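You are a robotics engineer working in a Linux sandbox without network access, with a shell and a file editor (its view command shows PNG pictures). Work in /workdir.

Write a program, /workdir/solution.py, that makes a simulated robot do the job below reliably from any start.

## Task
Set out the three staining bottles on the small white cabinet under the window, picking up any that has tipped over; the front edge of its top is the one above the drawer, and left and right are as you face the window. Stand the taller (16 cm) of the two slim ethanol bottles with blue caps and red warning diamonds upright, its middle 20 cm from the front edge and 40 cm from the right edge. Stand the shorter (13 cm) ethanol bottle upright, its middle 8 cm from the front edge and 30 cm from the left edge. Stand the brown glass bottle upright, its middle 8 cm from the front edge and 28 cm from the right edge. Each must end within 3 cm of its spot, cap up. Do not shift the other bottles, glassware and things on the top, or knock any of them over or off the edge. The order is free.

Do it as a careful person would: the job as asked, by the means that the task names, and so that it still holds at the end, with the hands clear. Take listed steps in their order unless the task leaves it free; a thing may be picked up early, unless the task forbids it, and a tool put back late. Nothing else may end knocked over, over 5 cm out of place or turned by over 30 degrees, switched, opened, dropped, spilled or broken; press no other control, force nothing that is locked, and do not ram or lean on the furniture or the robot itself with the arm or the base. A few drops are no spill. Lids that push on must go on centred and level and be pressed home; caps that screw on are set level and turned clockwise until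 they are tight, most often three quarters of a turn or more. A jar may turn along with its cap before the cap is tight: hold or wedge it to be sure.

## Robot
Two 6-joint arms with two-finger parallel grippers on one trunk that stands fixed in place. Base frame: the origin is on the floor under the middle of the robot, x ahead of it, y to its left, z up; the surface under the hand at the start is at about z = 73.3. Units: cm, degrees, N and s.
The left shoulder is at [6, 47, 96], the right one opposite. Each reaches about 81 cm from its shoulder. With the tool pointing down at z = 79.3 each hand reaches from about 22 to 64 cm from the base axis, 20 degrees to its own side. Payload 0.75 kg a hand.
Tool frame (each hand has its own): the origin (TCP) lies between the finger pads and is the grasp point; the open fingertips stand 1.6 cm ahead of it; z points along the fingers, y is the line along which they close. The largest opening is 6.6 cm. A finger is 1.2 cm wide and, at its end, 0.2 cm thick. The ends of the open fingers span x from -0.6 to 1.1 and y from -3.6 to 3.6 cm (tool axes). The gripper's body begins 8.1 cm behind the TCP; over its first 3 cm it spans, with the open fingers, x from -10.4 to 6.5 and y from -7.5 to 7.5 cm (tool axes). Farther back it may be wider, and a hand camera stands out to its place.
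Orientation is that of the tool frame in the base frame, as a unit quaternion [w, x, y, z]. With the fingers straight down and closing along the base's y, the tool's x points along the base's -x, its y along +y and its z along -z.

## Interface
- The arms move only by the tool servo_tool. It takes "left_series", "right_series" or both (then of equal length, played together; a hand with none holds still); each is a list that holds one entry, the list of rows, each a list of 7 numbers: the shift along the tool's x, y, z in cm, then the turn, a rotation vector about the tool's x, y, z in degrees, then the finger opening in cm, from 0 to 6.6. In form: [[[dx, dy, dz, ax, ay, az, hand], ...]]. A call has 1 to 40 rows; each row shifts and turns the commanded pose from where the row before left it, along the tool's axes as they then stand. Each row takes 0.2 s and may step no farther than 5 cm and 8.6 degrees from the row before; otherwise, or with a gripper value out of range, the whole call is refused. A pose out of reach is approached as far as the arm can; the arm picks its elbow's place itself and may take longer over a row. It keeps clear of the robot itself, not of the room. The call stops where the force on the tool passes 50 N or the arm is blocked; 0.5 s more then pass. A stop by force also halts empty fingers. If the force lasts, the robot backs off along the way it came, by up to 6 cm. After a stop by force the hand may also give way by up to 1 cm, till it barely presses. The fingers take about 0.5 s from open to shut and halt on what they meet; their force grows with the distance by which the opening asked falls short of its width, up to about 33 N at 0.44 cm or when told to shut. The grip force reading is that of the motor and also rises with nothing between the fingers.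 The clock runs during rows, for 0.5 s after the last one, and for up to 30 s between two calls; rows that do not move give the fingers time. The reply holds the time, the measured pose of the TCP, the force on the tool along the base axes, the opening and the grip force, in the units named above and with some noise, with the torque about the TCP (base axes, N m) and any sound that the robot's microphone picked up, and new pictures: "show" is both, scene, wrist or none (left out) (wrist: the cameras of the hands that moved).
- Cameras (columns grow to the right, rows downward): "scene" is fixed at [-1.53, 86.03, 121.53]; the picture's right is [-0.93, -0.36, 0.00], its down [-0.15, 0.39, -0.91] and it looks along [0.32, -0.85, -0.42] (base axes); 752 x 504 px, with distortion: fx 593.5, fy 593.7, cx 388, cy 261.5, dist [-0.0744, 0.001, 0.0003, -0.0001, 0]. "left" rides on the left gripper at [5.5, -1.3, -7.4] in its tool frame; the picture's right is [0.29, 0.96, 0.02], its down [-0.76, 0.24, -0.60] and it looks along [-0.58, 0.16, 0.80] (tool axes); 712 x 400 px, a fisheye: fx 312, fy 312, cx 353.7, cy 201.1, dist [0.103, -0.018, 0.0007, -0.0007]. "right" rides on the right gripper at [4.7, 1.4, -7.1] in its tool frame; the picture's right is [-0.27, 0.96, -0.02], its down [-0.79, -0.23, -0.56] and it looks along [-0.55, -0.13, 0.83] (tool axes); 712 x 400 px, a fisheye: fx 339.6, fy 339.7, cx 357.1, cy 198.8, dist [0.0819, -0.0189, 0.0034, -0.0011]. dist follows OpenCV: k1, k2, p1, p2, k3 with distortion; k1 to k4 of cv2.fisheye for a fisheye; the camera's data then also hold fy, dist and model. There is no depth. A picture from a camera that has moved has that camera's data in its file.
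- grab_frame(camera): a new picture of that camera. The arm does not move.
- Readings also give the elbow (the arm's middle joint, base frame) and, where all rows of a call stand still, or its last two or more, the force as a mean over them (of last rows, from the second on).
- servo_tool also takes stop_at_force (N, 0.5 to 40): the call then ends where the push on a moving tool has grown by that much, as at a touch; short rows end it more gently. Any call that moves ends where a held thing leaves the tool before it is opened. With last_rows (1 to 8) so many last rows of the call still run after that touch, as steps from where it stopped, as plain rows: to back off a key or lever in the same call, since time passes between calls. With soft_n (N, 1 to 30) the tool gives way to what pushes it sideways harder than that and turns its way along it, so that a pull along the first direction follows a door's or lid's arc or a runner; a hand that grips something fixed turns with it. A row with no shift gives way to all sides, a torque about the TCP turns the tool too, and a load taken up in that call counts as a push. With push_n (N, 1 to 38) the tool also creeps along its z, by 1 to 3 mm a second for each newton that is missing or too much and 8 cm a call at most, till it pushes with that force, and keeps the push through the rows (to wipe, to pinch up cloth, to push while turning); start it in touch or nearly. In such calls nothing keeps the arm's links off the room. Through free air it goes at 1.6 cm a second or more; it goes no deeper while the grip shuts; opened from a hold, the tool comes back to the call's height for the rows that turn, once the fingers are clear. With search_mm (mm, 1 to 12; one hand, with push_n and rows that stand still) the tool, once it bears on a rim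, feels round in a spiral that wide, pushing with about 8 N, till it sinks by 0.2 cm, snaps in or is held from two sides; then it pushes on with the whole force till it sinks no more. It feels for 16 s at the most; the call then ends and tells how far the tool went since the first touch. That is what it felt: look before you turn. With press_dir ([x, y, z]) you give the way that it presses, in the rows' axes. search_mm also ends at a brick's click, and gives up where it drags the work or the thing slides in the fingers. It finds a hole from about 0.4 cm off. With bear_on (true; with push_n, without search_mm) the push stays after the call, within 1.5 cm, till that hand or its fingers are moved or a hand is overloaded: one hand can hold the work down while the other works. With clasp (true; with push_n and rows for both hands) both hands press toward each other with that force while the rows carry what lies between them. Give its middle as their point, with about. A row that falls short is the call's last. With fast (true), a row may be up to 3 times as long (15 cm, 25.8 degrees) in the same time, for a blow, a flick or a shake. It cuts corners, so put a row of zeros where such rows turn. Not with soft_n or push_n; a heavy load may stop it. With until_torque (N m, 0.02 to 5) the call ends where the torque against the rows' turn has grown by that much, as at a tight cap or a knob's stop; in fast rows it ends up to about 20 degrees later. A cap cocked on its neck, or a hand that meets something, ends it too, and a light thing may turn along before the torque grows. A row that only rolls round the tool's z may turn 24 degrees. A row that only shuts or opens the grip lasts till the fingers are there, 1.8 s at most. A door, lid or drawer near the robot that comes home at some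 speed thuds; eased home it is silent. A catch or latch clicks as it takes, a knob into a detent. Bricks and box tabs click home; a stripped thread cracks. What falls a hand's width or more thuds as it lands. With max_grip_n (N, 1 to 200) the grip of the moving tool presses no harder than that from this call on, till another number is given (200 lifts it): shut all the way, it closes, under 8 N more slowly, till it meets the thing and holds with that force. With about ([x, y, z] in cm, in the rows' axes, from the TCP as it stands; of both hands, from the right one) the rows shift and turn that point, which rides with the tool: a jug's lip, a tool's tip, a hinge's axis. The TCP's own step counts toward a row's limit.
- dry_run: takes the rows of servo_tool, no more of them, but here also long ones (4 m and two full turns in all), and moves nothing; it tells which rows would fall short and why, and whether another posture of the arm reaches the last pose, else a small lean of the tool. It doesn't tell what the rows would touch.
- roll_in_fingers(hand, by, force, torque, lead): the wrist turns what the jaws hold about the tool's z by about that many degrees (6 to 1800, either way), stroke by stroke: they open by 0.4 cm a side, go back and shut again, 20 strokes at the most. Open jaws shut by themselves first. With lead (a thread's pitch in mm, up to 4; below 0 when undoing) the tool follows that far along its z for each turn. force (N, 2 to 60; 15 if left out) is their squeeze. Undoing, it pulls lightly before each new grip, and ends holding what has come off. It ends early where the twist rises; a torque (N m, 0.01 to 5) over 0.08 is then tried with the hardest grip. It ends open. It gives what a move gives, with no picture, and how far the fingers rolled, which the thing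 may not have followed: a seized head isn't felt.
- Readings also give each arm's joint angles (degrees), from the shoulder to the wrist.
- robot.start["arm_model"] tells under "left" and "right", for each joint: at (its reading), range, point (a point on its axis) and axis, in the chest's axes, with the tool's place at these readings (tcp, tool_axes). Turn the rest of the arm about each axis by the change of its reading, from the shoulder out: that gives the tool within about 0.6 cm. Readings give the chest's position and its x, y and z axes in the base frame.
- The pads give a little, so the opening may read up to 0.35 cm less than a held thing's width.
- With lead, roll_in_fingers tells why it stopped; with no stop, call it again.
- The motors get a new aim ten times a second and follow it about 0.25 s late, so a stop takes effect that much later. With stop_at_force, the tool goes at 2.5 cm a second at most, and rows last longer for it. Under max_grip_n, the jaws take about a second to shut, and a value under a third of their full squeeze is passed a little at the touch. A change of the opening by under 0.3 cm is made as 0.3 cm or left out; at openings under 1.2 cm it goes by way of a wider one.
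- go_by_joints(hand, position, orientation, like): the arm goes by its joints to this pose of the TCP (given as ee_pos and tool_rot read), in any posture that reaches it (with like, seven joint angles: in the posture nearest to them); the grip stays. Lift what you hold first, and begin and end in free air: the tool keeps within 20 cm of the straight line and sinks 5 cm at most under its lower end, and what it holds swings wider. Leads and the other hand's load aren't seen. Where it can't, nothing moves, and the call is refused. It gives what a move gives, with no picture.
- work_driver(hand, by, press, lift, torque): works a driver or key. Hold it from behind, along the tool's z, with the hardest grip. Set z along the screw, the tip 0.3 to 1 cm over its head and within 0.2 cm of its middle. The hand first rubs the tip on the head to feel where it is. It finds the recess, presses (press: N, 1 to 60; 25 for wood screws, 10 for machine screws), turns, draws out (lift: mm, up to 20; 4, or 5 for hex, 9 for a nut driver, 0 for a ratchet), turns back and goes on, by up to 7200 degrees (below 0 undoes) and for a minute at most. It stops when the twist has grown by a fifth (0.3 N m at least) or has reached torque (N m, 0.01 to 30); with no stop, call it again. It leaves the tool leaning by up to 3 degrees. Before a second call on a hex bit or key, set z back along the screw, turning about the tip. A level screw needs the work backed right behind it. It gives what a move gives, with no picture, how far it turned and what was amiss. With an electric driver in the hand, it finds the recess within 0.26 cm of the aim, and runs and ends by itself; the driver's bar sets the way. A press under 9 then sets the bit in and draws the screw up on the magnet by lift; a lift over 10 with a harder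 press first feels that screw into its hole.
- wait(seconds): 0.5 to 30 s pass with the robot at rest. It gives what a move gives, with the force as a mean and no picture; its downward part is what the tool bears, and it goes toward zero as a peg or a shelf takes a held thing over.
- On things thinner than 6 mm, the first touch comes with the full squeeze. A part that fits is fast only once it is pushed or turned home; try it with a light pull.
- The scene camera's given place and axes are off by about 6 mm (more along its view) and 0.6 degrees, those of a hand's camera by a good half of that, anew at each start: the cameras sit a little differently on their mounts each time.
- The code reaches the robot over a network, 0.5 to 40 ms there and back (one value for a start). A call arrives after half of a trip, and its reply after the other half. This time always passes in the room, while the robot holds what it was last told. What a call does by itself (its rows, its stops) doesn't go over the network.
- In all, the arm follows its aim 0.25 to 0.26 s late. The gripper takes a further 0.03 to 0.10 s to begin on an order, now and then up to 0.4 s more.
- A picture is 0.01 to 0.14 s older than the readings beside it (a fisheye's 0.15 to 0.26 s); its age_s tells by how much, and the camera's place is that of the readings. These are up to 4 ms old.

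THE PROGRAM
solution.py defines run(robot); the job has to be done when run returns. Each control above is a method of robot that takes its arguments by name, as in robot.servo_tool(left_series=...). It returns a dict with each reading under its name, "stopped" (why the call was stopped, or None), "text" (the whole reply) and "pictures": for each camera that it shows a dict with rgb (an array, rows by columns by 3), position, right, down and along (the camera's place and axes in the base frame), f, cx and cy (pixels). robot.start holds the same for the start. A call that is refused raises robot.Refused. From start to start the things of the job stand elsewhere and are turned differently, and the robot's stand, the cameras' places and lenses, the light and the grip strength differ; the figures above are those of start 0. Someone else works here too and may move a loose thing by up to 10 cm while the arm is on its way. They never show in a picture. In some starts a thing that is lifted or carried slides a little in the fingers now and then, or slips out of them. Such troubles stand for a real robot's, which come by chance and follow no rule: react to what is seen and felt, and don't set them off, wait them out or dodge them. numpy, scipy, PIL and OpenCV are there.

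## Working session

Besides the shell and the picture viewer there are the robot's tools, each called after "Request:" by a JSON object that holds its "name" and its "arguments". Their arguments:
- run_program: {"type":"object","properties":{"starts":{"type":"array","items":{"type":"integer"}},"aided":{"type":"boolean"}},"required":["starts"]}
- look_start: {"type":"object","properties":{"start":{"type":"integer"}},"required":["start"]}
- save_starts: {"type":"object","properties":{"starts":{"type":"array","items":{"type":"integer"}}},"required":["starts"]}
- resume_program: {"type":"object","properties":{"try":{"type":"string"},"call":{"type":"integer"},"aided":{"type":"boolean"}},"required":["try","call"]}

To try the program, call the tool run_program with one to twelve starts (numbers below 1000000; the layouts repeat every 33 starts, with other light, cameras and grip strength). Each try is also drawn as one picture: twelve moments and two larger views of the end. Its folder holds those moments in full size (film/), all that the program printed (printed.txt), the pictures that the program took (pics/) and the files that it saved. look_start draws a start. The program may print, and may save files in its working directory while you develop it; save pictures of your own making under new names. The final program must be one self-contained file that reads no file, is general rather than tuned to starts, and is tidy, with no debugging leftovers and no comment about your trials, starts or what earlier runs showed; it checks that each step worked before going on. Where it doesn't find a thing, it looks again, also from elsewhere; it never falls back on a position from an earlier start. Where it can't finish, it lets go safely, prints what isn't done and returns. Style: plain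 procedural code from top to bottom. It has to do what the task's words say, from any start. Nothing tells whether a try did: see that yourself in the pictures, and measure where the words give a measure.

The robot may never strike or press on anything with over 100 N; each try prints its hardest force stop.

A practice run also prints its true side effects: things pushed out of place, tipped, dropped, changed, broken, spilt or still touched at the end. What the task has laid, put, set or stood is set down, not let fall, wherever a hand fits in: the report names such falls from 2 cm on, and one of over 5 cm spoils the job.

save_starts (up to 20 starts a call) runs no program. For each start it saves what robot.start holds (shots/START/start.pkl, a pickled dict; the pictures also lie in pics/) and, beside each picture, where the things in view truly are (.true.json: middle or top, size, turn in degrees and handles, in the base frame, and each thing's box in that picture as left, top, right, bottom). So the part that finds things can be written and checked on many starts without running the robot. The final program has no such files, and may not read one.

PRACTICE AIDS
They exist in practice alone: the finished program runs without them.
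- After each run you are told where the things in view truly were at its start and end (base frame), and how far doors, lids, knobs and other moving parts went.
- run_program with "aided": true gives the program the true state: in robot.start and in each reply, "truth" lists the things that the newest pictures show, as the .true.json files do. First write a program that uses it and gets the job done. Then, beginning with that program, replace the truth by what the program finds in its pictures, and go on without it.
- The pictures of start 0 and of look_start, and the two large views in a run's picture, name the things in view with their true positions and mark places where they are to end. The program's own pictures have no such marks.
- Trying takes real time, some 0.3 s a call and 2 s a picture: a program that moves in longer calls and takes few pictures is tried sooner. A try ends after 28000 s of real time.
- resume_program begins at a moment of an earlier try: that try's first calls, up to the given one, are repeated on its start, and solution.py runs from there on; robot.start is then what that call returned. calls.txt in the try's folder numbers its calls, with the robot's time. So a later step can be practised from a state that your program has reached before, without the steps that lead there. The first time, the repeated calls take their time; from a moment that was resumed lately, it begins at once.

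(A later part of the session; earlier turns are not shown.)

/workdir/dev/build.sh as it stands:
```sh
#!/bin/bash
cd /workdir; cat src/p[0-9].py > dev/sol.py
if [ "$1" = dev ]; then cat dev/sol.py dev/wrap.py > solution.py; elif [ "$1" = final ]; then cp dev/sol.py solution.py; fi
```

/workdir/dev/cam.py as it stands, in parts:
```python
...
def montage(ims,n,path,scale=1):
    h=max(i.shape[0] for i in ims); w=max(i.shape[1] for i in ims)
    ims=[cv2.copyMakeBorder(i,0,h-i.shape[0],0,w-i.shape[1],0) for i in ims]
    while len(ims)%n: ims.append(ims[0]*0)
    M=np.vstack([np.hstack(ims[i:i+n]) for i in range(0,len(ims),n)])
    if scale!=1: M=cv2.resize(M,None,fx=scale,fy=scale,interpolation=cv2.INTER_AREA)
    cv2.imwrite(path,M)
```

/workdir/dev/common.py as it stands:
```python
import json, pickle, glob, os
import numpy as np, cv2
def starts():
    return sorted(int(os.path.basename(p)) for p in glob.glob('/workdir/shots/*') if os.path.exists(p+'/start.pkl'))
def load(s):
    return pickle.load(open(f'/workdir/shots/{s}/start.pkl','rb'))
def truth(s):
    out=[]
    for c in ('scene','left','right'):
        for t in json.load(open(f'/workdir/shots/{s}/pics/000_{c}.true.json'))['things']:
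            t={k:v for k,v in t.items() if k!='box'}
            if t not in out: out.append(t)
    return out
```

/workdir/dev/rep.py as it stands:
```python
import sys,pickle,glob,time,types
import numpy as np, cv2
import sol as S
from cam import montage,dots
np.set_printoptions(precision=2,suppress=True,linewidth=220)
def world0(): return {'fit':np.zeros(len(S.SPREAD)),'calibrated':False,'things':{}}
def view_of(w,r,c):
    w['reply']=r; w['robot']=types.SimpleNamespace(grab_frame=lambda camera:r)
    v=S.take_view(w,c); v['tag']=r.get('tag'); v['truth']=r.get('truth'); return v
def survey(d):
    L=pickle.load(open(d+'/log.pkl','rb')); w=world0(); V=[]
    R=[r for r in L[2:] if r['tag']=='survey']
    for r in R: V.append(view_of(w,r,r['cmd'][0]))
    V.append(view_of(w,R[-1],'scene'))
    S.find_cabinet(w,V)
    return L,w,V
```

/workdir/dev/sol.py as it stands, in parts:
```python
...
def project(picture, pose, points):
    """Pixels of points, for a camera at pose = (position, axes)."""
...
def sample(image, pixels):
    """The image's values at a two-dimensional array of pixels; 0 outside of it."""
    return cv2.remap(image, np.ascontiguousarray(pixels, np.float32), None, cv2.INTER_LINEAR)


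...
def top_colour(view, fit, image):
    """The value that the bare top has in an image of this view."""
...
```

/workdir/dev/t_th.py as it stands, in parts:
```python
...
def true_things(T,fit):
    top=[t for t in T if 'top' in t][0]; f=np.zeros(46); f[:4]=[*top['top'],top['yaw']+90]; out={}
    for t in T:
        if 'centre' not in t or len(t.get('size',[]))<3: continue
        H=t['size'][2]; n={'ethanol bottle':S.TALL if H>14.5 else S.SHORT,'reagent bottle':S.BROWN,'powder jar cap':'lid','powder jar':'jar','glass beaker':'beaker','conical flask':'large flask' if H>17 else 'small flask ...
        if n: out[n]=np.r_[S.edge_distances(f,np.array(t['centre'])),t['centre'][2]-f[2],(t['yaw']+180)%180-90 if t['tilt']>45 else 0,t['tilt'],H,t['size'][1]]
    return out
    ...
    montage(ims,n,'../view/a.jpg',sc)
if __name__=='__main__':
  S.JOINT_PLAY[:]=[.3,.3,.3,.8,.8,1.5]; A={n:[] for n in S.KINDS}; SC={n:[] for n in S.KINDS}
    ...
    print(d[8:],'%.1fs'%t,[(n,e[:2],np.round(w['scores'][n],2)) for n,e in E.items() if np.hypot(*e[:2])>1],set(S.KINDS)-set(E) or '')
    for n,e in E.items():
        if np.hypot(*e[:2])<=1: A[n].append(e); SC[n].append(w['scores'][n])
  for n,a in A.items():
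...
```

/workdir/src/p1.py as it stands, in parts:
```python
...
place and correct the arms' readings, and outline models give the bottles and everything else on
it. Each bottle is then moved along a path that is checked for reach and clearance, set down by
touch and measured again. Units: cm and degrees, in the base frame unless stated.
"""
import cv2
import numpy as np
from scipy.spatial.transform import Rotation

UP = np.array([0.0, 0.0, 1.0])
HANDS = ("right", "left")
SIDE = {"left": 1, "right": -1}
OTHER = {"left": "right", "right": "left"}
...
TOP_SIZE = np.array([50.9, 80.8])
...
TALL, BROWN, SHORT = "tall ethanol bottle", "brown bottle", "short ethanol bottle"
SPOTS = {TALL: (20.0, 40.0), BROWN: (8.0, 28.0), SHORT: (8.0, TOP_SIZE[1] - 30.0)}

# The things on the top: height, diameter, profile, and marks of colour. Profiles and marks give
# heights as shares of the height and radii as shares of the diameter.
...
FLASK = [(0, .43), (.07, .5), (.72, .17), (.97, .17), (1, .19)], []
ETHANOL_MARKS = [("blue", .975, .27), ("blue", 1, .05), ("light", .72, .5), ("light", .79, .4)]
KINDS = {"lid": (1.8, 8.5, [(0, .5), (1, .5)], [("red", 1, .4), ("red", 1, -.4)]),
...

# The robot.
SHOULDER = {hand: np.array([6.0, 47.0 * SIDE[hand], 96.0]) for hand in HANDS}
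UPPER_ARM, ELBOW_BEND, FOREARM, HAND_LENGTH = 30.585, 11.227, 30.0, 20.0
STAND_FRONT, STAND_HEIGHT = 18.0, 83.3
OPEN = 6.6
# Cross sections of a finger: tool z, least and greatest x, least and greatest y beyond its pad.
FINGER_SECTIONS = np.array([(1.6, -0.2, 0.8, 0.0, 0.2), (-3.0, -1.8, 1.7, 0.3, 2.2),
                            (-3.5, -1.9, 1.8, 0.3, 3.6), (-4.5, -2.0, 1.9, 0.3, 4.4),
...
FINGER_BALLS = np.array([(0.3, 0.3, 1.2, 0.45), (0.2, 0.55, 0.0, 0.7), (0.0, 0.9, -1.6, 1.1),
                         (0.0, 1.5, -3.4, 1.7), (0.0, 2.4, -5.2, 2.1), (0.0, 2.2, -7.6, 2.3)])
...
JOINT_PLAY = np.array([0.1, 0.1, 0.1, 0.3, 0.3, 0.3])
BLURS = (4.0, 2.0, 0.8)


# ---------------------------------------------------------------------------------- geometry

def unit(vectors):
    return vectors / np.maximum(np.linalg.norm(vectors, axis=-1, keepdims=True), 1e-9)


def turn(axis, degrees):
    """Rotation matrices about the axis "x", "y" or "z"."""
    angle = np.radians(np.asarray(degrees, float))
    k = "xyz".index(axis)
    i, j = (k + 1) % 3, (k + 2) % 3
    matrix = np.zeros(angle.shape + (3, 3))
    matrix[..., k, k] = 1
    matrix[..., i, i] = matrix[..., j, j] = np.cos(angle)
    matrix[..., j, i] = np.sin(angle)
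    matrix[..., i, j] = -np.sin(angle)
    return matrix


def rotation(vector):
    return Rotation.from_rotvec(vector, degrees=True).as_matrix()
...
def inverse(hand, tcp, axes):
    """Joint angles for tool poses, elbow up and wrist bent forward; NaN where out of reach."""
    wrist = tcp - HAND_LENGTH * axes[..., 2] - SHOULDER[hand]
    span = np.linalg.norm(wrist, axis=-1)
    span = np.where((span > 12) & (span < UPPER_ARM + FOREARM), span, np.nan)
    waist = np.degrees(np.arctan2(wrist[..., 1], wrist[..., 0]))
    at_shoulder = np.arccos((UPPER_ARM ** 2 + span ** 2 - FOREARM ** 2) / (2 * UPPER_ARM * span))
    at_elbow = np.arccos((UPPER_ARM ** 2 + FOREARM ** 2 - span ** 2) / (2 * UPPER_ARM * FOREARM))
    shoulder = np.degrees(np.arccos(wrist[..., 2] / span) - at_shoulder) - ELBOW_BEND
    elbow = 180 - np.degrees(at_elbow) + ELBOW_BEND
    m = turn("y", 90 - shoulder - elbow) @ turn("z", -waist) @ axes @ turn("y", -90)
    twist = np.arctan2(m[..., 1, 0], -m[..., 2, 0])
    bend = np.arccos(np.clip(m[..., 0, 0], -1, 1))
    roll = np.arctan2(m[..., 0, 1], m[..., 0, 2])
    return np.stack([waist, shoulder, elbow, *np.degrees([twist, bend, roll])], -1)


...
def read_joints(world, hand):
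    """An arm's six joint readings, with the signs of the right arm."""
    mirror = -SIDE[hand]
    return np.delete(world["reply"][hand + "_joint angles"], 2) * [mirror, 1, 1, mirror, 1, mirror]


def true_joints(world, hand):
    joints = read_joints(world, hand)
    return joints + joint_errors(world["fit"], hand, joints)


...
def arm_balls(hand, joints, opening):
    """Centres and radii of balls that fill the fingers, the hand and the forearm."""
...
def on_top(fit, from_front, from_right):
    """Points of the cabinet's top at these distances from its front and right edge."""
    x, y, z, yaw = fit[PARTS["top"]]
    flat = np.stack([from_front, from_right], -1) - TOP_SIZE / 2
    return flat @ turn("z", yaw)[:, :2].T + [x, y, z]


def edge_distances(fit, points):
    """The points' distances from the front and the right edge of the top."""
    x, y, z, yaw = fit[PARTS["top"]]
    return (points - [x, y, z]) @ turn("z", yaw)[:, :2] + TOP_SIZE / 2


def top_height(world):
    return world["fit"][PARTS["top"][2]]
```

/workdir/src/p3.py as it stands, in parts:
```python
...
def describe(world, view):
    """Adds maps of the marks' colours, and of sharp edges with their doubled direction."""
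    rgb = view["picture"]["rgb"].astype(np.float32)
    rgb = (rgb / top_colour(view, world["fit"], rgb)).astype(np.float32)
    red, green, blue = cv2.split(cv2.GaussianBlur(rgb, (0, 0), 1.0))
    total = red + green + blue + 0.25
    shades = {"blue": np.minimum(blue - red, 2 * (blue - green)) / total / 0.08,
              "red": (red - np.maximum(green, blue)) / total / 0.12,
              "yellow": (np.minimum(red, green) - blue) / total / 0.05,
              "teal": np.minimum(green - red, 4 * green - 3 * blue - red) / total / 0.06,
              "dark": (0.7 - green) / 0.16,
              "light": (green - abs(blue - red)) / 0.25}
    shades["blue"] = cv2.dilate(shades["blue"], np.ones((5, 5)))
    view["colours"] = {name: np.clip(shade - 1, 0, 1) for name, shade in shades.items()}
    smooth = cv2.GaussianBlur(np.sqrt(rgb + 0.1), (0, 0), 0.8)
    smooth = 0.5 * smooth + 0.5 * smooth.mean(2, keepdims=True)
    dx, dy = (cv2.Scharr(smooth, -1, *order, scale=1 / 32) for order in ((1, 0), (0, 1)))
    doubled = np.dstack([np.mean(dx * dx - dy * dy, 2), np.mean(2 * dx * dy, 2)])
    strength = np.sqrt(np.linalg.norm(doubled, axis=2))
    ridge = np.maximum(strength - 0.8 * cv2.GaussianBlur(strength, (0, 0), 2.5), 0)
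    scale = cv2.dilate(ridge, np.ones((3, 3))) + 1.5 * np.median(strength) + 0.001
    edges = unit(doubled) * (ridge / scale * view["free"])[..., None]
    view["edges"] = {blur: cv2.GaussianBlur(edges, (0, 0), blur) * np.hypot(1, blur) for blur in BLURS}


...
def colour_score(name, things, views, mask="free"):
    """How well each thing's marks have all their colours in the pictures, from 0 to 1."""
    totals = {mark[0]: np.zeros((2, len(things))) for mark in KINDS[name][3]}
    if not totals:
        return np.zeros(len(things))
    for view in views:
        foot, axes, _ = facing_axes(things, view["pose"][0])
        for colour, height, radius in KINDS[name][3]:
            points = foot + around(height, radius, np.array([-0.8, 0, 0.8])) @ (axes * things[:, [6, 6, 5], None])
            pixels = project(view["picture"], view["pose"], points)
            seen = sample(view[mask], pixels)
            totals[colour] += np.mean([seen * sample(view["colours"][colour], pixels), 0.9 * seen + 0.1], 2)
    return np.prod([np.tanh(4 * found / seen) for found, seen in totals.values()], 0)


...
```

```bash
cd /workdir && python3 - <<'E'
s=open('src/p3.py').read()
s=s.replace('''    return np.prod([np.tanh(4 * found / seen) for found, seen in totals.values()], 0)''','''    shares = {colour: np.tanh(4 * found / seen) for colour, (found, seen) in totals.items()}
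    return (1 + 0.3 * shares.pop("label", 0)) * np.prod(list(shares.values()), 0)''')
s=s.replace('''have all their colours in the pictures, from 0 to 1."""''','''have their colours; a label may face away, so it only adds."""''')
s=s.replace('''shades = {"blue": np.min''','''shades = {"label": np.min''').replace('cv2.dilate(shades["blue"]','cv2.dilate(shades["label"]')
open('src/p3.py','w').write(s)
s=open('src/p1.py').read()
s=s.replace('''("light", .79, .4)]''','''("light", .79, .4),
                 ("label", .47, .5), ("label", .63, .5)]''')
open('src/p1.py','w').write(s)
s=open('dev/t_th.py').read()
s=s.replace("    for n,e in E.items():\n","""    if min(np.diff(w['scores'][n])[0] for n in (S.TALL,S.SHORT))<.1:
        for f in sorted([f for f in w['fits'] if 'ethanol' in f[0]],key=lambda f:-f[2])[:5]: print('      ',f[0][:5],f[1],round(f[2],2))
    for n,e in E.items():\n""")
s+='''  v=V[6]; e=lambda v:cv2.cvtColor(np.clip(np.linalg.norm(v['edges'][S.BLURS[-1]],axis=2)*400,0,255).astype('u1'),8)
  montage([V[2]['picture']['rgb'][...,::-1],e(V[2]),v['picture']['rgb'][...,::-1],e(v)],2,'../view/a.jpg')
'''
open('dev/t_th.py','w').write(s)
E
cd dev && ./build.sh && python3 t_th.py 2>&1 | cut -c1-250 | grep -v 's \[\] $'
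```

```text
       tall  [54.55 -9.77 76.34 13.19 90.   15.61  4.32] 0.72
       short [54.57 -9.75 76.36 13.2  90.   12.67  4.29] 0.68
       tall  [ 54.59  -9.9   76.34 372.4   90.    16.13   4.38] 0.64
       short [33.54 27.91 86.78  0.    0.   12.63  4.28] 0.61
       short [33.57 27.93 86.73  0.    0.   12.58  4.28] 0.59
       tall  [ 63.59 -24.95  76.49 355.69  90.    16.87   4.64] 0.57
       short [ 63.52 -25.03  76.51 355.18  90.    13.77   4.66] 0.52
       short [47.44 16.94 87.36  0.    0.   13.24  4.51] 0.49
       tall  [ 56.92 -24.58  76.53 355.02  90.    17.22   4.74] 0.47
       short [ 56.9  -24.58  76.53 354.92  90.    13.89   4.72] 0.45
lid                  [ 0.14 -0.06 -0.01  0.    0.   -0.03 -0.02] [0.15 0.1  0.03 0.   0.   0.04 0.03] false max 0.00 true min 0.69 gap 0.69
jar                  [ 0.29  0.07 -0.01  0.    0.    0.   -0.11] [0.07 0.08 0.05 0.   0.   0.07 0.1 ] false max 0.00 true min 0.58 gap 0.58
large media bottle   [ 0.49  0.14 -0.02  0.    0.   -0.05 -0.55] [0.2  0.11 0.07 0.   0.   0.08 0.09] false max 0.00 true min 0.56 gap 0.56
small media bottle   [ 0.47 -0.04  0.01  0.    0.   -0.1  -0.53] [0.1  0.09 0.17 0.   0.   0.3  0.09] false max 0.00 true min 0.52 gap 0.52
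brown bottle         [ 0.36 -0.    0.    0.    0.   -0.07 -0.31] [0.13 0.07 0.07 0.   0.   0.07 0.07] false max 0.46 true min 0.71 gap 0.32
tall ethanol bottle  [ 0.25 -0.06 -0.06 -0.07  0.   -0.2  -0.04] [0.21 0.11 0.1  0.29 0.   0.16 0.05] false max 0.54 true min 0.57 gap 0.10
short ethanol bottle [ 0.17 -0.   -0.19  0.    0.   -0.27 -0.08] [0.16 0.18 0.06 0.   0.   0.1  0.05] false max 0.54 true min 0.49 gap 0.04
large flask          [ 0.23  0.11  0.    0.    0.   -0.02 -0.19] [0.19 0.15 0.06 0.   0.   0.1  0.07] false max 0.08 true min 0.16 gap 0.09
small flask          [ 0.11  0.11  0.03  0.    0.    0.08 -0.12] [0.2  0.15 0.07 0.   0.   0.08 0.08] false max 0.09 true min 0.11 gap 0.05
beaker               [ 0.29 -0.08  0.02  0.    0.    0.07  0.09] [0.21 0.14 0.06 0.   0.   0.05 0.09] false max 0.14 true min 0.25 gap 0.12
```

View /workdir/view/a.jpg

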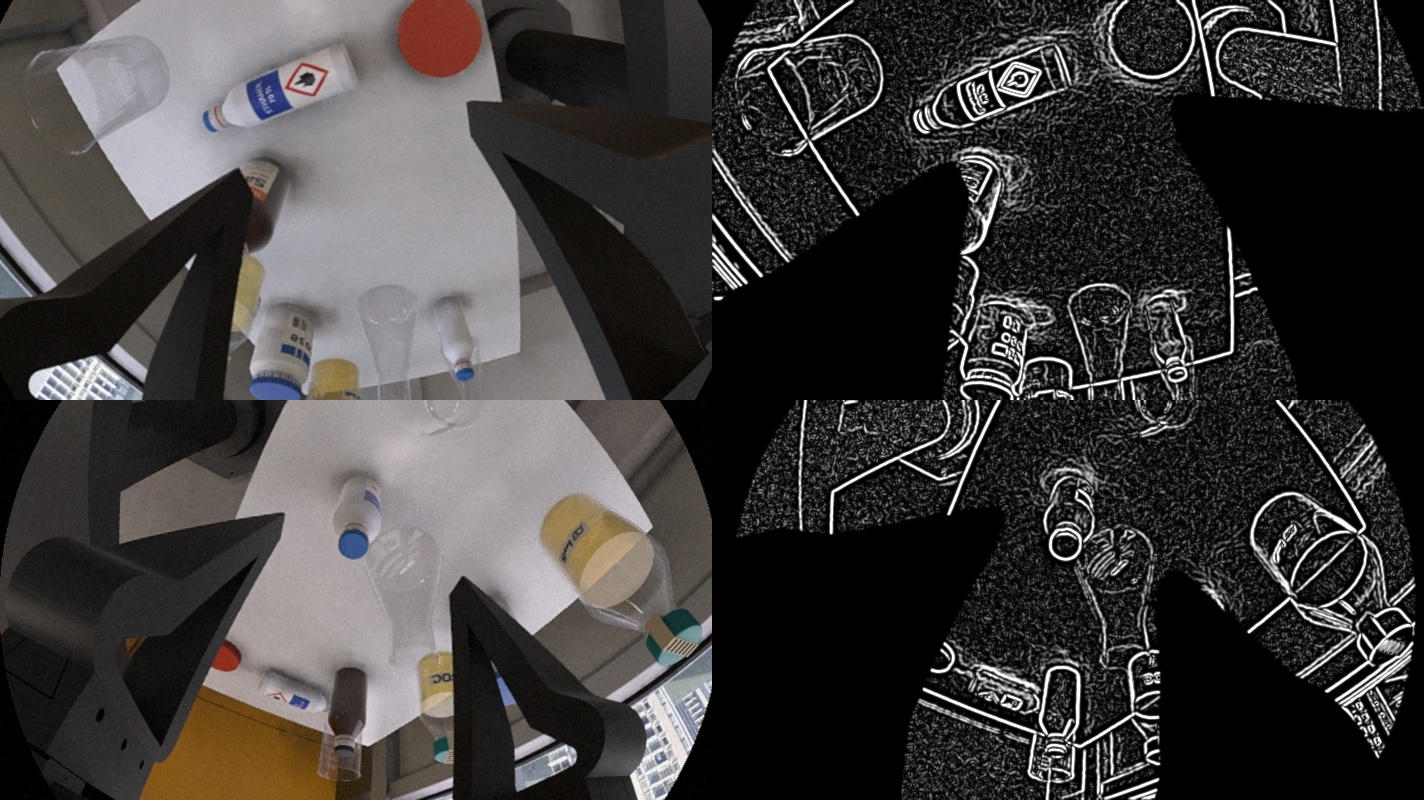

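```bash
cd /workdir && cat > src/p3.py <<'E'
# ------------------------------------------------------------------------------------ things

def axis_of(things):
    return unit(things[..., AXIS])


def along_axis(things, share):
    """The point of the axis at this share of the height."""
    return things[..., END] + ((share - 1) * things[..., HEIGHT])[..., None] * axis_of(things)


def is_lying(thing):
    return axis_of(thing)[2] < 0.7


def radius_at(name, shares):
    return np.interp(shares, *np.transpose(KINDS[name]["profile"]))


def distance_to(name, thing, points):
    """How far the points lie outside of a thing."""
    shares = (np.arange(12) + 0.5) / 12
    offsets = points - along_axis(thing, 0)
    axial = (offsets @ axis_of(thing))[..., None]
    radial = np.linalg.norm(offsets - axial * axis_of(thing), axis=-1, keepdims=True)
    outward = radial - radius_at(name, shares) * thing[WIDTH]
    lengthwise = abs(axial - shares * thing[HEIGHT]) - thing[HEIGHT] / 24
    return np.where(lengthwise > 0, np.hypot(np.maximum(outward, 0), lengthwise), outward).min(-1)


def describe(world, view):
    """Adds maps of the marks' colours, and of sharp edges with their doubled direction."""
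    rgb = view["picture"]["rgb"].astype(np.float32)
    rgb = (rgb / top_colour(view, world["fit"], rgb)).astype(np.float32)
    red, green, blue = cv2.split(cv2.GaussianBlur(rgb, (0, 0), 1.0))
    total = red + green + blue + 0.25
    shades = {"label": np.minimum(blue - red, 2 * (blue - green)) / total / 0.08,
              "red": (red - np.maximum(green, blue)) / total / 0.12,
              "yellow": (np.minimum(red, green) - blue) / total / 0.05,
              "teal": np.minimum(green - red, 4 * green - 3 * blue - red) / total / 0.06,
              "dark": (0.7 - green) / 0.16,
              "light": (green - abs(blue - red)) / 0.25}
    shades["blue"] = cv2.dilate(shades["label"], np.ones((5, 5)))
    view["colours"] = {name: np.clip(shade - 1, 0, 1) for name, shade in shades.items()}
    smooth = cv2.GaussianBlur(np.sqrt(rgb + 0.1), (0, 0), 0.8)
    smooth = 0.5 * smooth + 0.5 * smooth.mean(2, keepdims=True)
    dx, dy = (cv2.Scharr(smooth, -1, *order, scale=1 / 32) for order in ((1, 0), (0, 1)))
    doubled = np.dstack([np.mean(dx * dx - dy * dy, 2), np.mean(2 * dx * dy, 2)])
    strength = np.sqrt(np.linalg.norm(doubled, axis=2))
    ridge = np.maximum(strength - 0.8 * cv2.GaussianBlur(strength, (0, 0), 2.5), 0)
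    scale = cv2.dilate(ridge, np.ones((3, 3))) + 1.5 * np.median(strength) + 0.001
    edges = unit(doubled) * (ridge / scale * view["free"])[..., None]
    view["edges"] = {blur: cv2.GaussianBlur(edges, (0, 0), blur) * float(np.hypot(1, blur))
                     for blur in CLOSE_BLURS}


def facing_axes(things, eye):
    """Each thing's foot, its axes with x toward the eye and z along it, and the eye's place in them.

    The axes are scaled by the thing's diameter and height."""
    foot, axis = along_axis(things, 0), axis_of(things)
    side = unit(np.cross(axis, eye - foot))
    axes = np.stack([np.cross(side, axis), side, axis], 1)
    size = things[:, [WIDTH, WIDTH, HEIGHT]]
    return foot[:, None], axes * size[..., None], np.sum(axes * (eye - foot)[:, None], 2) / size


def around(height, radius, angle):
    return np.stack(np.broadcast_arrays(radius * np.cos(angle), radius * np.sin(angle), height), -1)


def outline(name, things, view):
    """Pixels along the things' sides and rims, the outlines' directions there, and which show."""
    foot, axes, eye = facing_axes(things, view["pose"][0])
    away, _, above = eye.T[..., None]
    profile = np.array(KINDS[name]["profile"])
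    rises = np.diff(np.vstack([(0, 0), profile, (1, 0)]), axis=0)
    heights = np.repeat(np.linspace(0, 1, int(KINDS[name]["size"][0]) + 2)[1:-1], 2)
    radii = radius_at(name, heights)
    up, out = rises[np.searchsorted(profile[:, 0], heights)].T
    cosines = (radii + out / up * (above - heights)) / away
    angles = np.arccos(np.clip(cosines, -1, 1)) * (-1) ** np.arange(len(heights))
    parts = [(around(heights, radii, angles), around(1, out / up, angles), abs(cosines) < 1)]
    angles = np.tile(np.linspace(0, 2 * np.pi, 14, endpoint=False), (len(things), 1))
    for (height, radius), below, beyond in zip(profile, rises[:-1], rises[1:]):
        if below[0] * beyond[1] < below[1] * beyond[0]:
            low, high = (up * (away * np.cos(angles) - radius) > out * (above - height)
                         for up, out in (below, beyond))
            parts.append((around(height, radius, angles), around(0, 1, angles + np.pi / 2),
                          low | high if height == 1 else low != high))
    points, tangents, shown = (np.concatenate(part, 1) for part in zip(*parts))
    pixels, ahead = (project(view["picture"], view["pose"], foot + local @ axes)
                     for local in (points, points + 0.002 * tangents))
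    return pixels, unit(ahead - pixels), shown


def edge_score(name, things, views, blur):
    """How well edges in the pictures follow each thing's outline, from about 0 to 1."""
    total, count = 0, 0
    for view in views:
        pixels, tangents, shown = outline(name, things, view)
        seen = sample(view["free"], pixels) * shown
        edges, x, y = sample(view["edges"][blur], pixels), tangents[..., 0], tangents[..., 1]
        match = edges[..., 0] * (y * y - x * x) - edges[..., 1] * 2 * x * y
        total += np.sum(seen * np.clip(match, -0.3, 1.2), 1)
        count += np.sum(0.85 * seen + 0.15 * shown, 1)
    return total / count


def colour_score(name, things, views):
    """How well each thing's marks have their colours; a label may face away, so it only adds."""
    totals = {mark[0]: np.zeros((2, len(things))) for mark in KINDS[name]["marks"]}
    if not totals:
        return np.zeros(len(things))
    for view in views:
        foot, axes, _ = facing_axes(things, view["pose"][0])
        for colour, height, radius in KINDS[name]["marks"]:
            points = foot + around(height, radius, np.array([-0.8, 0, 0.8])) @ axes
            pixels = project(view["picture"], view["pose"], points)
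            seen = sample(view["free"], pixels)
            totals[colour] += np.mean([seen * sample(view["colours"][colour], pixels), 0.9 * seen + 0.1], 2)
    shares = {colour: np.tanh(4 * found / seen) for colour, (found, seen) in totals.items()}
    return (0.3 + 0.1 * shares.pop("label", 0)) * np.prod(list(shares.values()), 0)


def change(end=(0, 0, 0), axis=(0, 0, 0), height=0, width=0):
    return np.array([*end, *axis, height, width], float)


def freedoms(name, thing):
    """The ways in which a guess at a resting thing may be wrong: its place, heading and size."""
    height, width = thing[[HEIGHT, WIDTH]] * (0.04 if KINDS[name]["marks"] else 0.015)
    longer = change(end=UP * height * (not is_lying(thing)), height=height)
    wider = change(end=UP * width / 2 * is_lying(thing), width=width)
    sizes = [longer + wider, wider / 4] if name in (TALL, SHORT) else [longer, wider]
    shifts = [change(end=shift) for shift in np.diag([0.8, 0.8, 0.06])]
    return np.array(shifts + [change(axis=0.09 * np.cross(UP, axis_of(thing)))] + sizes)


def refine(name, thing, changes, views, blurs=BLURS, rounds=4):
    """The thing, changed to fit the pictures best, and its score."""
    random = np.random.default_rng(0)
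    mean, spread = np.zeros(len(changes)), np.eye(len(changes))
    for blur in np.repeat(blurs, rounds):
        tries = random.multivariate_normal(mean, spread, 60 * rounds)
        things = thing + tries @ changes
        off_size = np.maximum(abs(things[:, HEIGHT] / KINDS[name]["size"][0] - 1) - 0.09, 0)
        scores = edge_score(name, things, views, blur) - 0.002 * np.sum(tries ** 2, 1) - 4 * off_size
        if blur == blurs[0]:
            scores += colour_score(name, things, views)
        best = tries[np.argsort(-scores)[:len(tries) // 8]]
        mean, spread = best.mean(0), 0.75 * np.cov(best.T) + 0.25 * spread
    things = thing + mean[None] @ changes
    return things[0], (edge_score(name, things, views, blurs[-1]) + colour_score(name, things, views))[0]


def guesses(world, name, views):
    """The likeliest places of a thing, standing and lying, beside the things already found."""
    (height, width), marks = KINDS[name]["size"], KINDS[name]["marks"]
    grid = np.meshgrid(*(np.arange(0.5, size, 0.9) for size in TOP_SIZE))
    places = on_top(world["fit"], *grid).reshape(-1, 3)
    for other, thing in world["things"].items():
        if other == "lid":
            places[distance_to(other, thing, places) < 1, 2] = thing[END][2]
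        else:
            places = places[distance_to(other, thing, places) > (0.5 if name in SPOTS else width / 2 - 1)]
    places = np.pad(places, ((0, 0), (0, 5)))
    standing = np.vstack([places + scale * change(UP * height, UP, height, width)
                          for scale in ((0.94, 1, 1.06) if marks else (1,))])
    groups = [standing[np.argsort(-colour_score(name, standing, views))[:400 if marks else None]]]
    if name in SPOTS:
        places[:, 2] = top_height(world) + width / 2
        caps = sum(sample(view["colours"][marks[0][0]] * view["free"],
                          project(view["picture"], view["pose"], places[None, :, END]))[0] for view in views)
        places = places[np.argsort(-caps)[:min(120, np.sum(caps >= 0.3 * caps.max()))]]
        groups.append(np.vstack([places + change(axis=heading, height=height, width=width)
                                 for heading in turn("z", np.arange(0, 360, 8))[..., 0]]))
    found = []
    for things in groups:
        scores = edge_score(name, things, views, BLURS[0]) + colour_score(name, things, views)
        middles = along_axis(things, 0.5)
        for _ in range(3 if marks else 4):
            best = scores.argmax()
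            if scores[best] > (0.2 if marks else 0):
                found.append(things[best])
                scores[np.linalg.norm(middles - middles[best], axis=1) < 2.5] = -1
    return found


def overlap(things):
    """Whether any two of these things, the lid aside, take up the same place."""
    solid = [(name, thing) for name, thing in things.items() if name != "lid"]
    return any(distance_to(*first, along_axis(second[1], np.linspace(0.1, 0.7, 5))).min() < 0.5
               for first, second in itertools.permutations(solid, 2))


def find_things(world, views):
    """Finds the things on the top; each takes its pixels out of the search for the rest."""
    world["things"] = {}
    views = [dict(view, free=view["free"].copy()) for view in views]
    for names in LOOK_ALIKES:
        choices = [(0, {})]
        for name in names:
            fits = [refine(name, guess, freedoms(name, guess), views, rounds=2)
                    for guess in guesses(world, name, views)]
            choices += [(total + score, {**chosen, name: thing}) for total, chosen in choices
                        for thing, score in fits if score > (0.35 if KINDS[name]["marks"] else 0.07)]
        choices.sort(key=lambda choice: -choice[0])
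        chosen = next(chosen for _, chosen in choices if not chosen or not overlap({**world["things"], **chosen}))
        for name, thing in chosen.items():
            if name in SPOTS:
                thing = refine(name, thing, freedoms(name, thing), views)[0]
            world["things"][name] = thing
            for view in views:
                pixels, _, shown = outline(name, thing[None], view)
                hull = cv2.convexHull(pixels[shown].astype(np.int32))
                cv2.fillConvexPoly(view["free"], hull, 0)
                cv2.polylines(view["free"], [hull], True, 0, 5)


E
cat > src/p4.py <<'E'
# ---------------------------------------------------------------------------------- planning

def tool_axes(yaw, pitch):
    """The tool's axes with the fingers pitched from straight down toward the heading yaw."""
    return turn("z", yaw) @ turn("y", 180 - np.asarray(pitch))


def lookout_joints(hand, lookout):
    x, y, z, yaw, pitch = lookout
    return inverse(hand, np.array([x, y * SIDE[hand], z]), tool_axes(-yaw * SIDE[hand], pitch))


def spot_of(world, name):
    return on_top(world["fit"], *SPOTS[name])


def clearance_field(world, name, hand):
    """On a grid of 1 cm, the distance to the other things, the other arm, the stand and the room."""
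    grid = np.moveaxis(np.indices(FIELD_SHAPE), 0, -1) + FIELD_CORNER
    from_front, from_right = np.moveaxis(edge_distances(world["fit"], grid), -1, 0)
    stand = np.hypot(np.maximum(grid[..., 0] - STAND_FRONT, 0), np.maximum(grid[..., 2] - STAND_HEIGHT, 0))
    field = np.min([stand, TOP_SIZE[0] + 2 - from_front, from_right + 18, TOP_SIZE[1] + 22 - from_right], 0)
    for other, thing in world["things"].items():
        if other != name:
            near = np.linalg.norm(grid[:, :, 0, :2] - along_axis(thing, 0.5)[:2], axis=-1) < 18
            field[near] = np.minimum(field[near], distance_to(other, thing, grid[near]) - KINDS[other]["margin"])
    for centre, radius in zip(*arm_balls(OTHER[hand], true_joints(world, OTHER[hand]), OPEN)):
        near = np.linalg.norm(grid[:, :, 0, :2] - centre[:2], axis=-1) < 15
        field[near] = np.minimum(field[near], np.linalg.norm(grid[near] - centre, axis=-1) - radius - 2)
    return field


def clearance_at(field, points):
    return map_coordinates(field, np.moveaxis(points - FIELD_CORNER, -1, 0), order=1, mode="nearest")


def grip_width(name, thing):
    return thing[WIDTH] * (2 * radius_at(name, 1) if name == BROWN else 1)


def grip_height(name, thing, pitch, lower):
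    """How far from its foot a bottle is held: the wide one by its neck, the others by the body."""
    sine, cosine = np.sin(np.radians(pitch)), np.cos(np.radians(pitch))
    fingers_below = np.maximum(1.6 * cosine + 0.8 * sine, 1.2 * sine)
    if name == BROWN:
        return KINDS[name]["profile"][2][0] * thing[HEIGHT] + fingers_below + 0.25
    return KINDS[name]["profile"][1][0] * thing[HEIGHT] - 1.2 - lower


def lay_out(world, name, hand, choice):
    """The moves that arrays of choices stand for: the joints and the bottle's pose along each leg."""
    thing = world["things"][name]
    zero, lying = np.zeros_like(choice["pitch"]), is_lying(thing)
    pitch = choice["pitch"] if lying else 0.8 * choice["pitch"]
    held_at = grip_height(name, thing, pitch, choice["lower"])
    grip = tool_axes(lying * choice["roll"], pitch) @ turn("z", 180 * (lying * choice["flip"] > 0.5))
    heading = np.degrees(np.arctan2(*axis_of(thing)[1::-1])) + zero if lying else choice["heading"]
    start = along_axis(thing, held_at / thing[HEIGHT])
    resting = 0 if lying else along_axis(thing, 0)[2] - top_height(world)
    goal = spot_of(world, name)

    # Each key holds the held point's x and y, the bottle's height over the top, its heading and tilt.
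    first = np.stack([start[:, 0], start[:, 1], resting + zero, heading, 90.0 * lying + zero], -1)
    last = np.stack([goal[0] + choice["goal x"], goal[1] + choice["goal y"], zero,
                     heading + choice["swing"], zero], -1)
    raised = np.eye(5)[2]
    carried = [first, first + raised * (CARRY_HEIGHT + choice["hop"][:, None])]
    for via, share in (("first", 1 / 3), ("second", 2 / 3)):
        key = first + share * (last - first)
        key[:, [0, 1, 3]] += np.stack([choice[via + " x"], choice[via + " y"], choice[via + " swing"]], -1)
        key[:, 2], key[:, 4] = CARRY_HEIGHT + choice[via + " hop"], lying * choice[via + " tilt"]
        carried.append(key)
    carried += [last + raised * CARRY_HEIGHT, last]
    ways_out = []
    for key, way in ((first, "in"), (last, "out")):
        fingers = (turn("z", key[:, 3]) @ turn("y", key[:, 4]) @ grip)[..., 2]
        back = STAND_OFF * unit(UP * choice[way + " slope"][:, None] - fingers)
        home = unit((SHOULDER[hand] - key[:, :3]) * [1, 1, 0]) * choice[way + " pull"][:, None] + 9 * UP
        ways_out.append([key + np.pad(shift, ((0, 0), (0, 2))) for shift in (back, back + home)])
    keys = np.stack(ways_out[0][::-1] + carried + ways_out[1], 1)

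    x, y, lift, heading, tilt = np.moveaxis(np.linspace(keys[:, :-1], keys[:, 1:], LEG_STEPS, axis=2), -1, 0)
    frames = turn("z", heading) @ turn("y", tilt)
    to_grip = held_at[:, None, None, None] * frames[..., 2]
    z = top_height(world) + lift + to_grip[..., 2] + thing[WIDTH] / 2 * np.sin(np.radians(tilt))
    held, axes = np.stack([x, y, z], -1), frames @ grip[:, None, None]
    joints = inverse(hand, held - axes @ PAD_CENTRE, axes)
    park = lookout_joints(hand, PARK) + zero[:, None]
    to_start, from_end = (np.linspace(a, b, LEG_STEPS, axis=1)[:, None]
                          for a, b in ((park, joints[:, 0, 0]), (joints[:, -1, -1], park)))
    return {"joints": np.concatenate([to_start, joints, from_end], 1), "held at": held_at,
            "feet": (held - to_grip)[:, 2:7], "frames": frames[:, 2:7]}


def joint_margin(joints):
    return np.minimum(joints - JOINT_RANGE[0], JOINT_RANGE[1] - joints)


def rate(world, name, hand, field, choice, moves):
    """Each move's cost, and its least clearance; that is far below 0 where the arm can't follow."""
    thing, joints = world["things"][name], moves["joints"]
    fingers = 2 * len(FINGER_BALLS)
    centres, radii = arm_balls(hand, joints, OPEN)
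    gaps = clearance_at(field, centres) - radii
    over_top = centres[..., 2] - radii - top_height(world)
    over_top[..., :fingers] = 1.5 + 4 * over_top[..., :fingers]
    gaps = np.minimum(gaps, over_top + 0.5).min((2, 3))
    placed = change(spot_of(world, name) + UP * thing[HEIGHT], UP, thing[HEIGHT], thing[WIDTH])
    for bottle, legs in ((thing, [TO_READY, TO_NEAR]), (placed, [RISE, TO_PARK])):
        beside = distance_to(name, bottle, centres[:, legs, ::2]) - radii
        gaps[:, legs] = np.minimum(gaps[:, legs], beside.min((2, 3)) + 1)
    in_palm = distance_to(name, thing, centres[:, LIFT, 0, fingers:]) - radii[fingers:]
    gaps[:, LIFT] = np.minimum(gaps[:, LIFT], in_palm.min(1) + 1)
    gaps[:, [TO_READY, TO_PARK]] -= 1.5

    shares = np.linspace(0, 1, 5)[:, None]
    skin = around(shares * thing[HEIGHT], radius_at(name, shares) * thing[WIDTH], np.arange(8) * np.pi / 4)
    points = moves["feet"][..., None, :] + skin.reshape(-1, 3) @ np.swapaxes(moves["frames"], -1, -2)
    bottle_gaps = clearance_at(field, points).min(3)
    tight_at_first = np.maximum(1.2 - bottle_gaps[:, 0, 0], 0)
    clearance = np.minimum(gaps.min(1), bottle_gaps.min((1, 2)) + tight_at_first)

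    steps = abs(np.diff(joints, axis=2))
    margins = np.minimum(joint_margin(joints).min(2), 45 - steps.max(2))
    cost = (np.exp(-np.maximum(gaps, -3) / 0.8).sum(1) + np.exp(-np.maximum(bottle_gaps, -3)).mean(2).sum(1)
            + 0.5 * np.exp(-margins.min(1) / 10).sum(1) + 0.5 * np.exp(-margins / 10).mean(1).sum(1)
            + 0.0003 * steps.sum((1, 2, 3))
            + 0.006 * np.linalg.norm(np.diff(moves["feet"], axis=2), axis=-1).sum((1, 2))
            + 0.15 * (choice["hop"] + choice["first hop"] + choice["second hop"])
            + 0.3 * np.hypot(choice["goal x"], choice["goal y"]) + 0.005 * abs(choice["roll"]))
    if name == BROWN:
        cost += 0.4 * (np.maximum(90 - choice["pitch"], 0) / 40) ** 2
    clearance[margins.min((1, 2)) < 0] = -10
    return cost + 5 * (clearance < 0), clearance


def plan_move(world, name):
    """The best move found for a bottle, over both hands, by breeding the cheapest of many choices."""
    random = np.random.default_rng(len(world["moves"]))
    low, high = np.transpose(list(CHOICES.values()))
    detours = np.array([key.endswith((" x", " y", " swing", "hop", "roll")) for key in CHOICES])
    plans = []
    for hand in HANDS:
        field = clearance_field(world, name, hand)
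        tries = random.uniform(low, high, (900, len(low)))
        tries[:, detours] *= random.uniform(0, 1, (len(tries), 1)) ** 2
        for generation in range(18):
            choice = dict(zip(CHOICES, tries.T))
            moves = lay_out(world, name, hand, choice)
            cost, clearance = rate(world, name, hand, field, choice, moves)
            if generation == 4 and clearance.max() < -5:
                break
            parents = tries[np.argsort(cost)[:30]]
            mothers, fathers = parents[random.integers(len(parents), size=(2, 220))]
            children = np.where(random.random(mothers.shape) < 0.25, fathers, mothers)
            nudges = random.normal(0, 0.2 * 0.9 ** generation, mothers.shape) * (high - low)
            children += nudges * (random.random(mothers.shape) < 0.3)
            tries = np.vstack([parents, np.clip(children, low, high)])
        best = cost.argmin()
        plans.append({"name": name, "hand": hand, "cost": cost[best], "clearance": clearance[best],
                      "legs": moves["joints"][best], "held at": moves["held at"][best],
                      "goal": moves["feet"][best, -1, -1], "field": field, "choice": {k: v[best] for k, v in choice.items()}})
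    return min(plans, key=lambda plan: plan["cost"])


E
python3 - <<'E'
s=open('/workdir/src/p1.py').read()
a=s.index('# The things on the top'); b=s.index('# The robot.')
s=s[:a]+'''# A thing is a row of numbers: the middle of its upper end, its axis, its height and its diameter.
END, AXIS, HEIGHT, WIDTH = slice(0, 3), slice(3, 6), 6, 7
# The kinds of things on the top. Profiles and colour marks give heights as shares of the height
# and radii as shares of the diameter; the margin covers what stands out beyond the profile.
ETHANOL = {"margin": 0.1, "marks": [("blue", .975, .27), ("blue", 1, .05), ("light", .72, .5),
                                    ("light", .79, .4), ("label", .47, .5), ("label", .63, .5)]}
MEDIA = {"margin": 0.3, "profile": [(0, .5), (.58, .5), (.86, .2), (.89, .23), (1, .23)],
         "marks": [("yellow", .05, .3), ("yellow", .15, .5), ("yellow", .42, .5), ("teal", .94, .23)]}
FLASK = {"margin": 0.3, "profile": [(0, .43), (.07, .5), (.72, .17), (.97, .17), (1, .19)], "marks": []}
KINDS = {
    TALL: {"size": (16.0, 4.4), "profile": [(0, .5), (.77, .5), (.87, .27), (1, .27)], **ETHANOL},
    SHORT: {"size": (13.0, 4.4), "profile": [(0, .5), (.72, .5), (.84, .27), (1, .27)], **ETHANOL},
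    BROWN: {"size": (15.0, 6.3), "profile": [(0, .5), (.63, .5), (.83, .245), (1, .245)], "margin": 0.2,
            "marks": [("dark", .98, .245), ("light", .91, .245), ("dark", .77, .32), ("dark", .62, .5),
                      ("dark", .03, .5)]},
    "lid": {"size": (1.8, 8.5), "profile": [(0, .5), (1, .5)], "margin": 0.0,
            "marks": [("red", 1, .4), ("red", 1, -.4)]},
    "jar": {"size": (15.4, 9.0), "profile": [(0, .5), (.77, .5), (.84, .42), (1, .42)], "margin": 0.1,
            "marks": [("blue", 1, .33), ("blue", 1, -.33)]},
    "beaker": {"size": (12.7, 9.2), "profile": [(0, .47), (.94, .47), (1, .5)], "margin": 0.5, "marks": []},
    "large media bottle": {"size": (22.6, 10.3), **MEDIA},
    "small media bottle": {"size": (18.0, 8.2), **MEDIA},
    "large flask": {"size": (18.3, 10.5), **FLASK},
    "small flask": {"size": (14.5, 8.4), **FLASK}}
LOOK_ALIKES = (["lid"], ["jar"], ["large media bottle", "small media bottle"], [BROWN], [TALL, SHORT],
               ["large flask", "small flask", "beaker"])

'''+s[b:]
s=s.replace('import cv2\n','import itertools\n\nimport cv2\n').replace('from scipy.spatial','from scipy.ndimage import map_coordinates\nfrom scipy.spatial')
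s=s.replace('BLURS = (4.0, 2.0, 0.8)\n','''BLURS = (4.0, 2.0, 0.8)
CLOSE_BLURS = (9.0, *BLURS)

# Where the hands look from: x, y toward the hand's own side, z, yaw toward the middle, pitch.
PARK = (29, 31, 106, 20, 0)
LOOKOUTS = [(27, 6, 107, 5, -5), (38, 14, 103, 40, 0), (47, 24, 103, 85, 0), PARK]
MORE_LOOKOUTS = [(44, 36, 104, 60, 0), (44, 8, 106, 75, 20), (30, 18, 110, -20, 0), PARK]

# A move's legs, the choices that shape it with their ranges, and the room it may take.
TO_READY, TO_NEAR, TO_GRIP, LIFT, CARRY, LOWER, BACK_OFF, RISE, TO_PARK = 0, 1, 2, 3, slice(4, 7), 7, 8, 9, 10
LEG_STEPS = 9
CHOICES = {"pitch": (0, 105), "roll": (-15, 15), "flip": (0, 1), "lower": (0, 2.2),
           "heading": (-130, 130), "swing": (-170, 170), "hop": (0, 2.5),
           "first x": (-14, 14), "first y": (-14, 14), "first swing": (-60, 60),
           "first tilt": (0, 90), "first hop": (0, 2.5),
           "second x": (-14, 14), "second y": (-14, 14), "second swing": (-60, 60),
           "second tilt": (0, 70), "second hop": (0, 2.5),
           "goal x": (-1.2, 1.2), "goal y": (-1.2, 1.2),
           "in slope": (0.1, 1), "in pull": (0, 12), "out slope": (0.1, 1), "out pull": (0, 12)}
CARRY_HEIGHT, STAND_OFF = 1.8, 8.5
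JOINT_RANGE = np.array([(-120, -80, 44, -168, 12, -168), (120, 64, 168, 168, 120, 168)])
FIELD_CORNER, FIELD_SHAPE = np.array([0.0, -70.0, 68.0]), (92, 141, 58)
''')
s=s.replace('OPEN = 6.6\n','OPEN = 6.6\nPAD_CENTRE = np.array([0.15, 0.0, 0.2])\n')
s=s.replace('''    span = np.linalg.norm(wrist, axis=-1)
    span = np.where((span > 12) & (span < UPPER_ARM + FOREARM), span, np.nan)
''','''    span = np.clip(np.linalg.norm(wrist, axis=-1), 5, UPPER_ARM + FOREARM - 0.5)
''').replace('np.arccos(wrist[..., 2] / span)','np.arccos(unit(wrist)[..., 2])').replace('wrist bent forward; NaN where out of reach.','wrist bent forward; stretched where out of reach.')
open('/workdir/src/p1.py','w').write(s)
E
cat > dev/t_plan.py <<'E'
from rep import *
from common import *
NM={'reagent bottle':S.BROWN,'powder jar cap':'lid','powder jar':'jar','glass beaker':'beaker'}
def name_of(t):
    H=t['size'][2]; return {**NM,'ethanol bottle':S.TALL if H>14.5 else S.SHORT,'conical flask':'large flask' if H>17 else 'small flask','media bottle':('large' if H>20 else 'small')+' media bottle'}.get(t['name'])
def things_of(T):
    out={}
    for t in T:
        if 'centre' not in t or len(t.get('size',[]))<3 or not name_of(t): continue
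        a=S.turn('z',(t['yaw']+180)%180-90)[:,0] if t['tilt']>45 else S.UP
        out[name_of(t)]=S.change(t['centre']+a*t['size'][2]/2,a,t['size'][2],t['size'][1]*(.95 if 'rea' in t['name'] else 1))
    return out
def world_of(s):
    T=truth(s); top=[t for t in T if 'top' in t][0]; w=world0(); w['fit'][:4]=[*top['top'],top['yaw']+90]; w['things']=things_of(T); w['moves']=[]
    w['reply']={h+'_joint angles':np.insert(S.lookout_joints(h,S.PARK)*[-S.SIDE[h],1,1,-S.SIDE[h],1,-S.SIDE[h]],2,0) for h in S.HANDS}
    return w
def brief(p):
    c=p['choice']; J=p['legs']
    return '%s %s c%.1f cl%.1f p%d hd%d sw%d hop%.1f q3 %d q5 %d'%(p['name'][:5],p['hand'][0],p['cost'],p['clearance'],c['pitch'],c['heading'],c['swing'],max(c['hop'],c['first hop'],c['second hop']),J[...,2].min(),J[...,4].min())
if __name__=='__main__':
  for s in eval(sys.argv[1]):
    if s==8: continue
    w=world_of(s); o=[]; t=time.time(); ly=S.is_lying(w['things'][S.TALL])
    for n in S.SPOTS:
        p=S.plan_move(w,n); o.append(brief(p)); th=w['things'][n]; w['things'][n]=S.change(p['goal']+S.UP*th[6],S.UP,*th[6:])
    print(s,'L' if ly else 'S','%.0fs'%(time.time()-t),' | '.join(o),flush=True)
E
cd dev && ./build.sh && export OMP_NUM_THREADS=1 OPENBLAS_NUM_THREADS=1 && (python3 t_plan.py '[0,1,2,3,4,5]' > /tmp/a 2>&1 & python3 t_plan.py '[6,9,11,13,42,46]' > /tmp/b 2>&1; wait; cat /tmp/a /tmp/b)
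```

```text
0 L 12s tall  r c1.7 cl1.6 p86 hd60 sw7 hop0.0 q3 60 q5 39 | brown r c0.7 cl4.2 p85 hd2 sw-1 hop0.0 q3 78 q5 39 | short l c0.3 cl3.1 p0 hd-61 sw-4 hop0.0 q3 93 q5 49
1 L 11s tall  r c10.8 cl-10.0 p104 hd-31 sw27 hop0.0 q3 73 q5 39 | brown r c0.9 cl2.1 p81 hd-1 sw0 hop0.0 q3 87 q5 40 | short l c0.4 cl3.2 p21 hd48 sw-37 hop0.0 q3 99 q5 44
2 L 13s tall  r c3.1 cl1.1 p86 hd-31 sw24 hop0.1 q3 50 q5 44 | brown r c1.0 cl3.2 p87 hd60 sw47 hop0.0 q3 68 q5 29 | short l c0.3 cl2.9 p3 hd-42 sw0 hop0.0 q3 94 q5 46
3 L 13s tall  r c1.4 cl2.3 p89 hd61 sw4 hop0.0 q3 85 q5 32 | brown r c0.6 cl4.0 p81 hd-14 sw-11 hop0.0 q3 92 q5 44 | short l c0.5 cl2.8 p22 hd13 sw-46 hop0.0 q3 80 q5 43
Traceback (most recent call last):
  File "/workdir/dev/t_plan.py", line 23, in <module>
    w=world_of(s); o=[]; t=time.time(); ly=S.is_lying(w['things'][S.TALL])
  File "/workdir/dev/t_plan.py", line 14, in world_of
    T=truth(s); top=[t for t in T if 'top' in t][0]; w=world0(); w['fit'][:4]=[*top['top'],top['yaw']+90]; w['things']=things_of(T); w['moves']=[]
                    ~~~~~~~~~~~~~~~~~~~~~~~~~~~~^^^
IndexError: list index out of range
6 L 12s tall  r c2.1 cl1.7 p93 hd130 sw15 hop0.0 q3 66 q5 40 | brown r c0.9 cl1.7 p86 hd-1 sw-8 hop0.0 q3 79 q5 39 | short l c0.5 cl2.8 p22 hd-7 sw-18 hop0.0 q3 90 q5 39
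9 L 11s tall  r c2.0 cl1.7 p89 hd-49 sw16 hop0.0 q3 61 q5 49 | brown r c0.9 cl2.0 p80 hd-14 sw9 hop0.0 q3 82 q5 51 | short l c0.4 cl3.2 p4 hd42 sw-54 hop0.0 q3 89 q5 51
11 L 11s tall  r c2.5 cl1.2 p88 hd79 sw9 hop0.2 q3 56 q5 46 | brown r c0.7 cl3.6 p81 hd0 sw0 hop0.0 q3 79 q5 40 | short l c0.3 cl2.9 p0 hd-38 sw3 hop0.0 q3 99 q5 45
13 L 11s tall  l c11.8 cl-10.0 p78 hd22 sw3 hop0.0 q3 25 q5 47 | brown l c1.2 cl3.4 p90 hd-21 sw3 hop0.0 q3 59 q5 28 | short l c0.5 cl2.6 p18 hd33 sw-8 hop0.0 q3 105 q5 40
42 L 11s tall  r c2.3 cl1.4 p92 hd17 sw18 hop0.0 q3 72 q5 49 | brown r c0.9 cl2.0 p79 hd-13 sw3 hop0.0 q3 83 q5 50 | short l c0.4 cl3.2 p7 hd44 sw-69 hop0.0 q3 91 q5 49
46 L 11s tall  l c12.2 cl-10.0 p85 hd-52 sw2 hop0.2 q3 25 q5 63 | brown l c1.3 cl4.1 p88 hd-22 sw10 hop0.0 q3 59 q5 26 | short l c0.5 cl2.6 p18 hd33 sw-8 hop0.0 q3 105 q5 40
```

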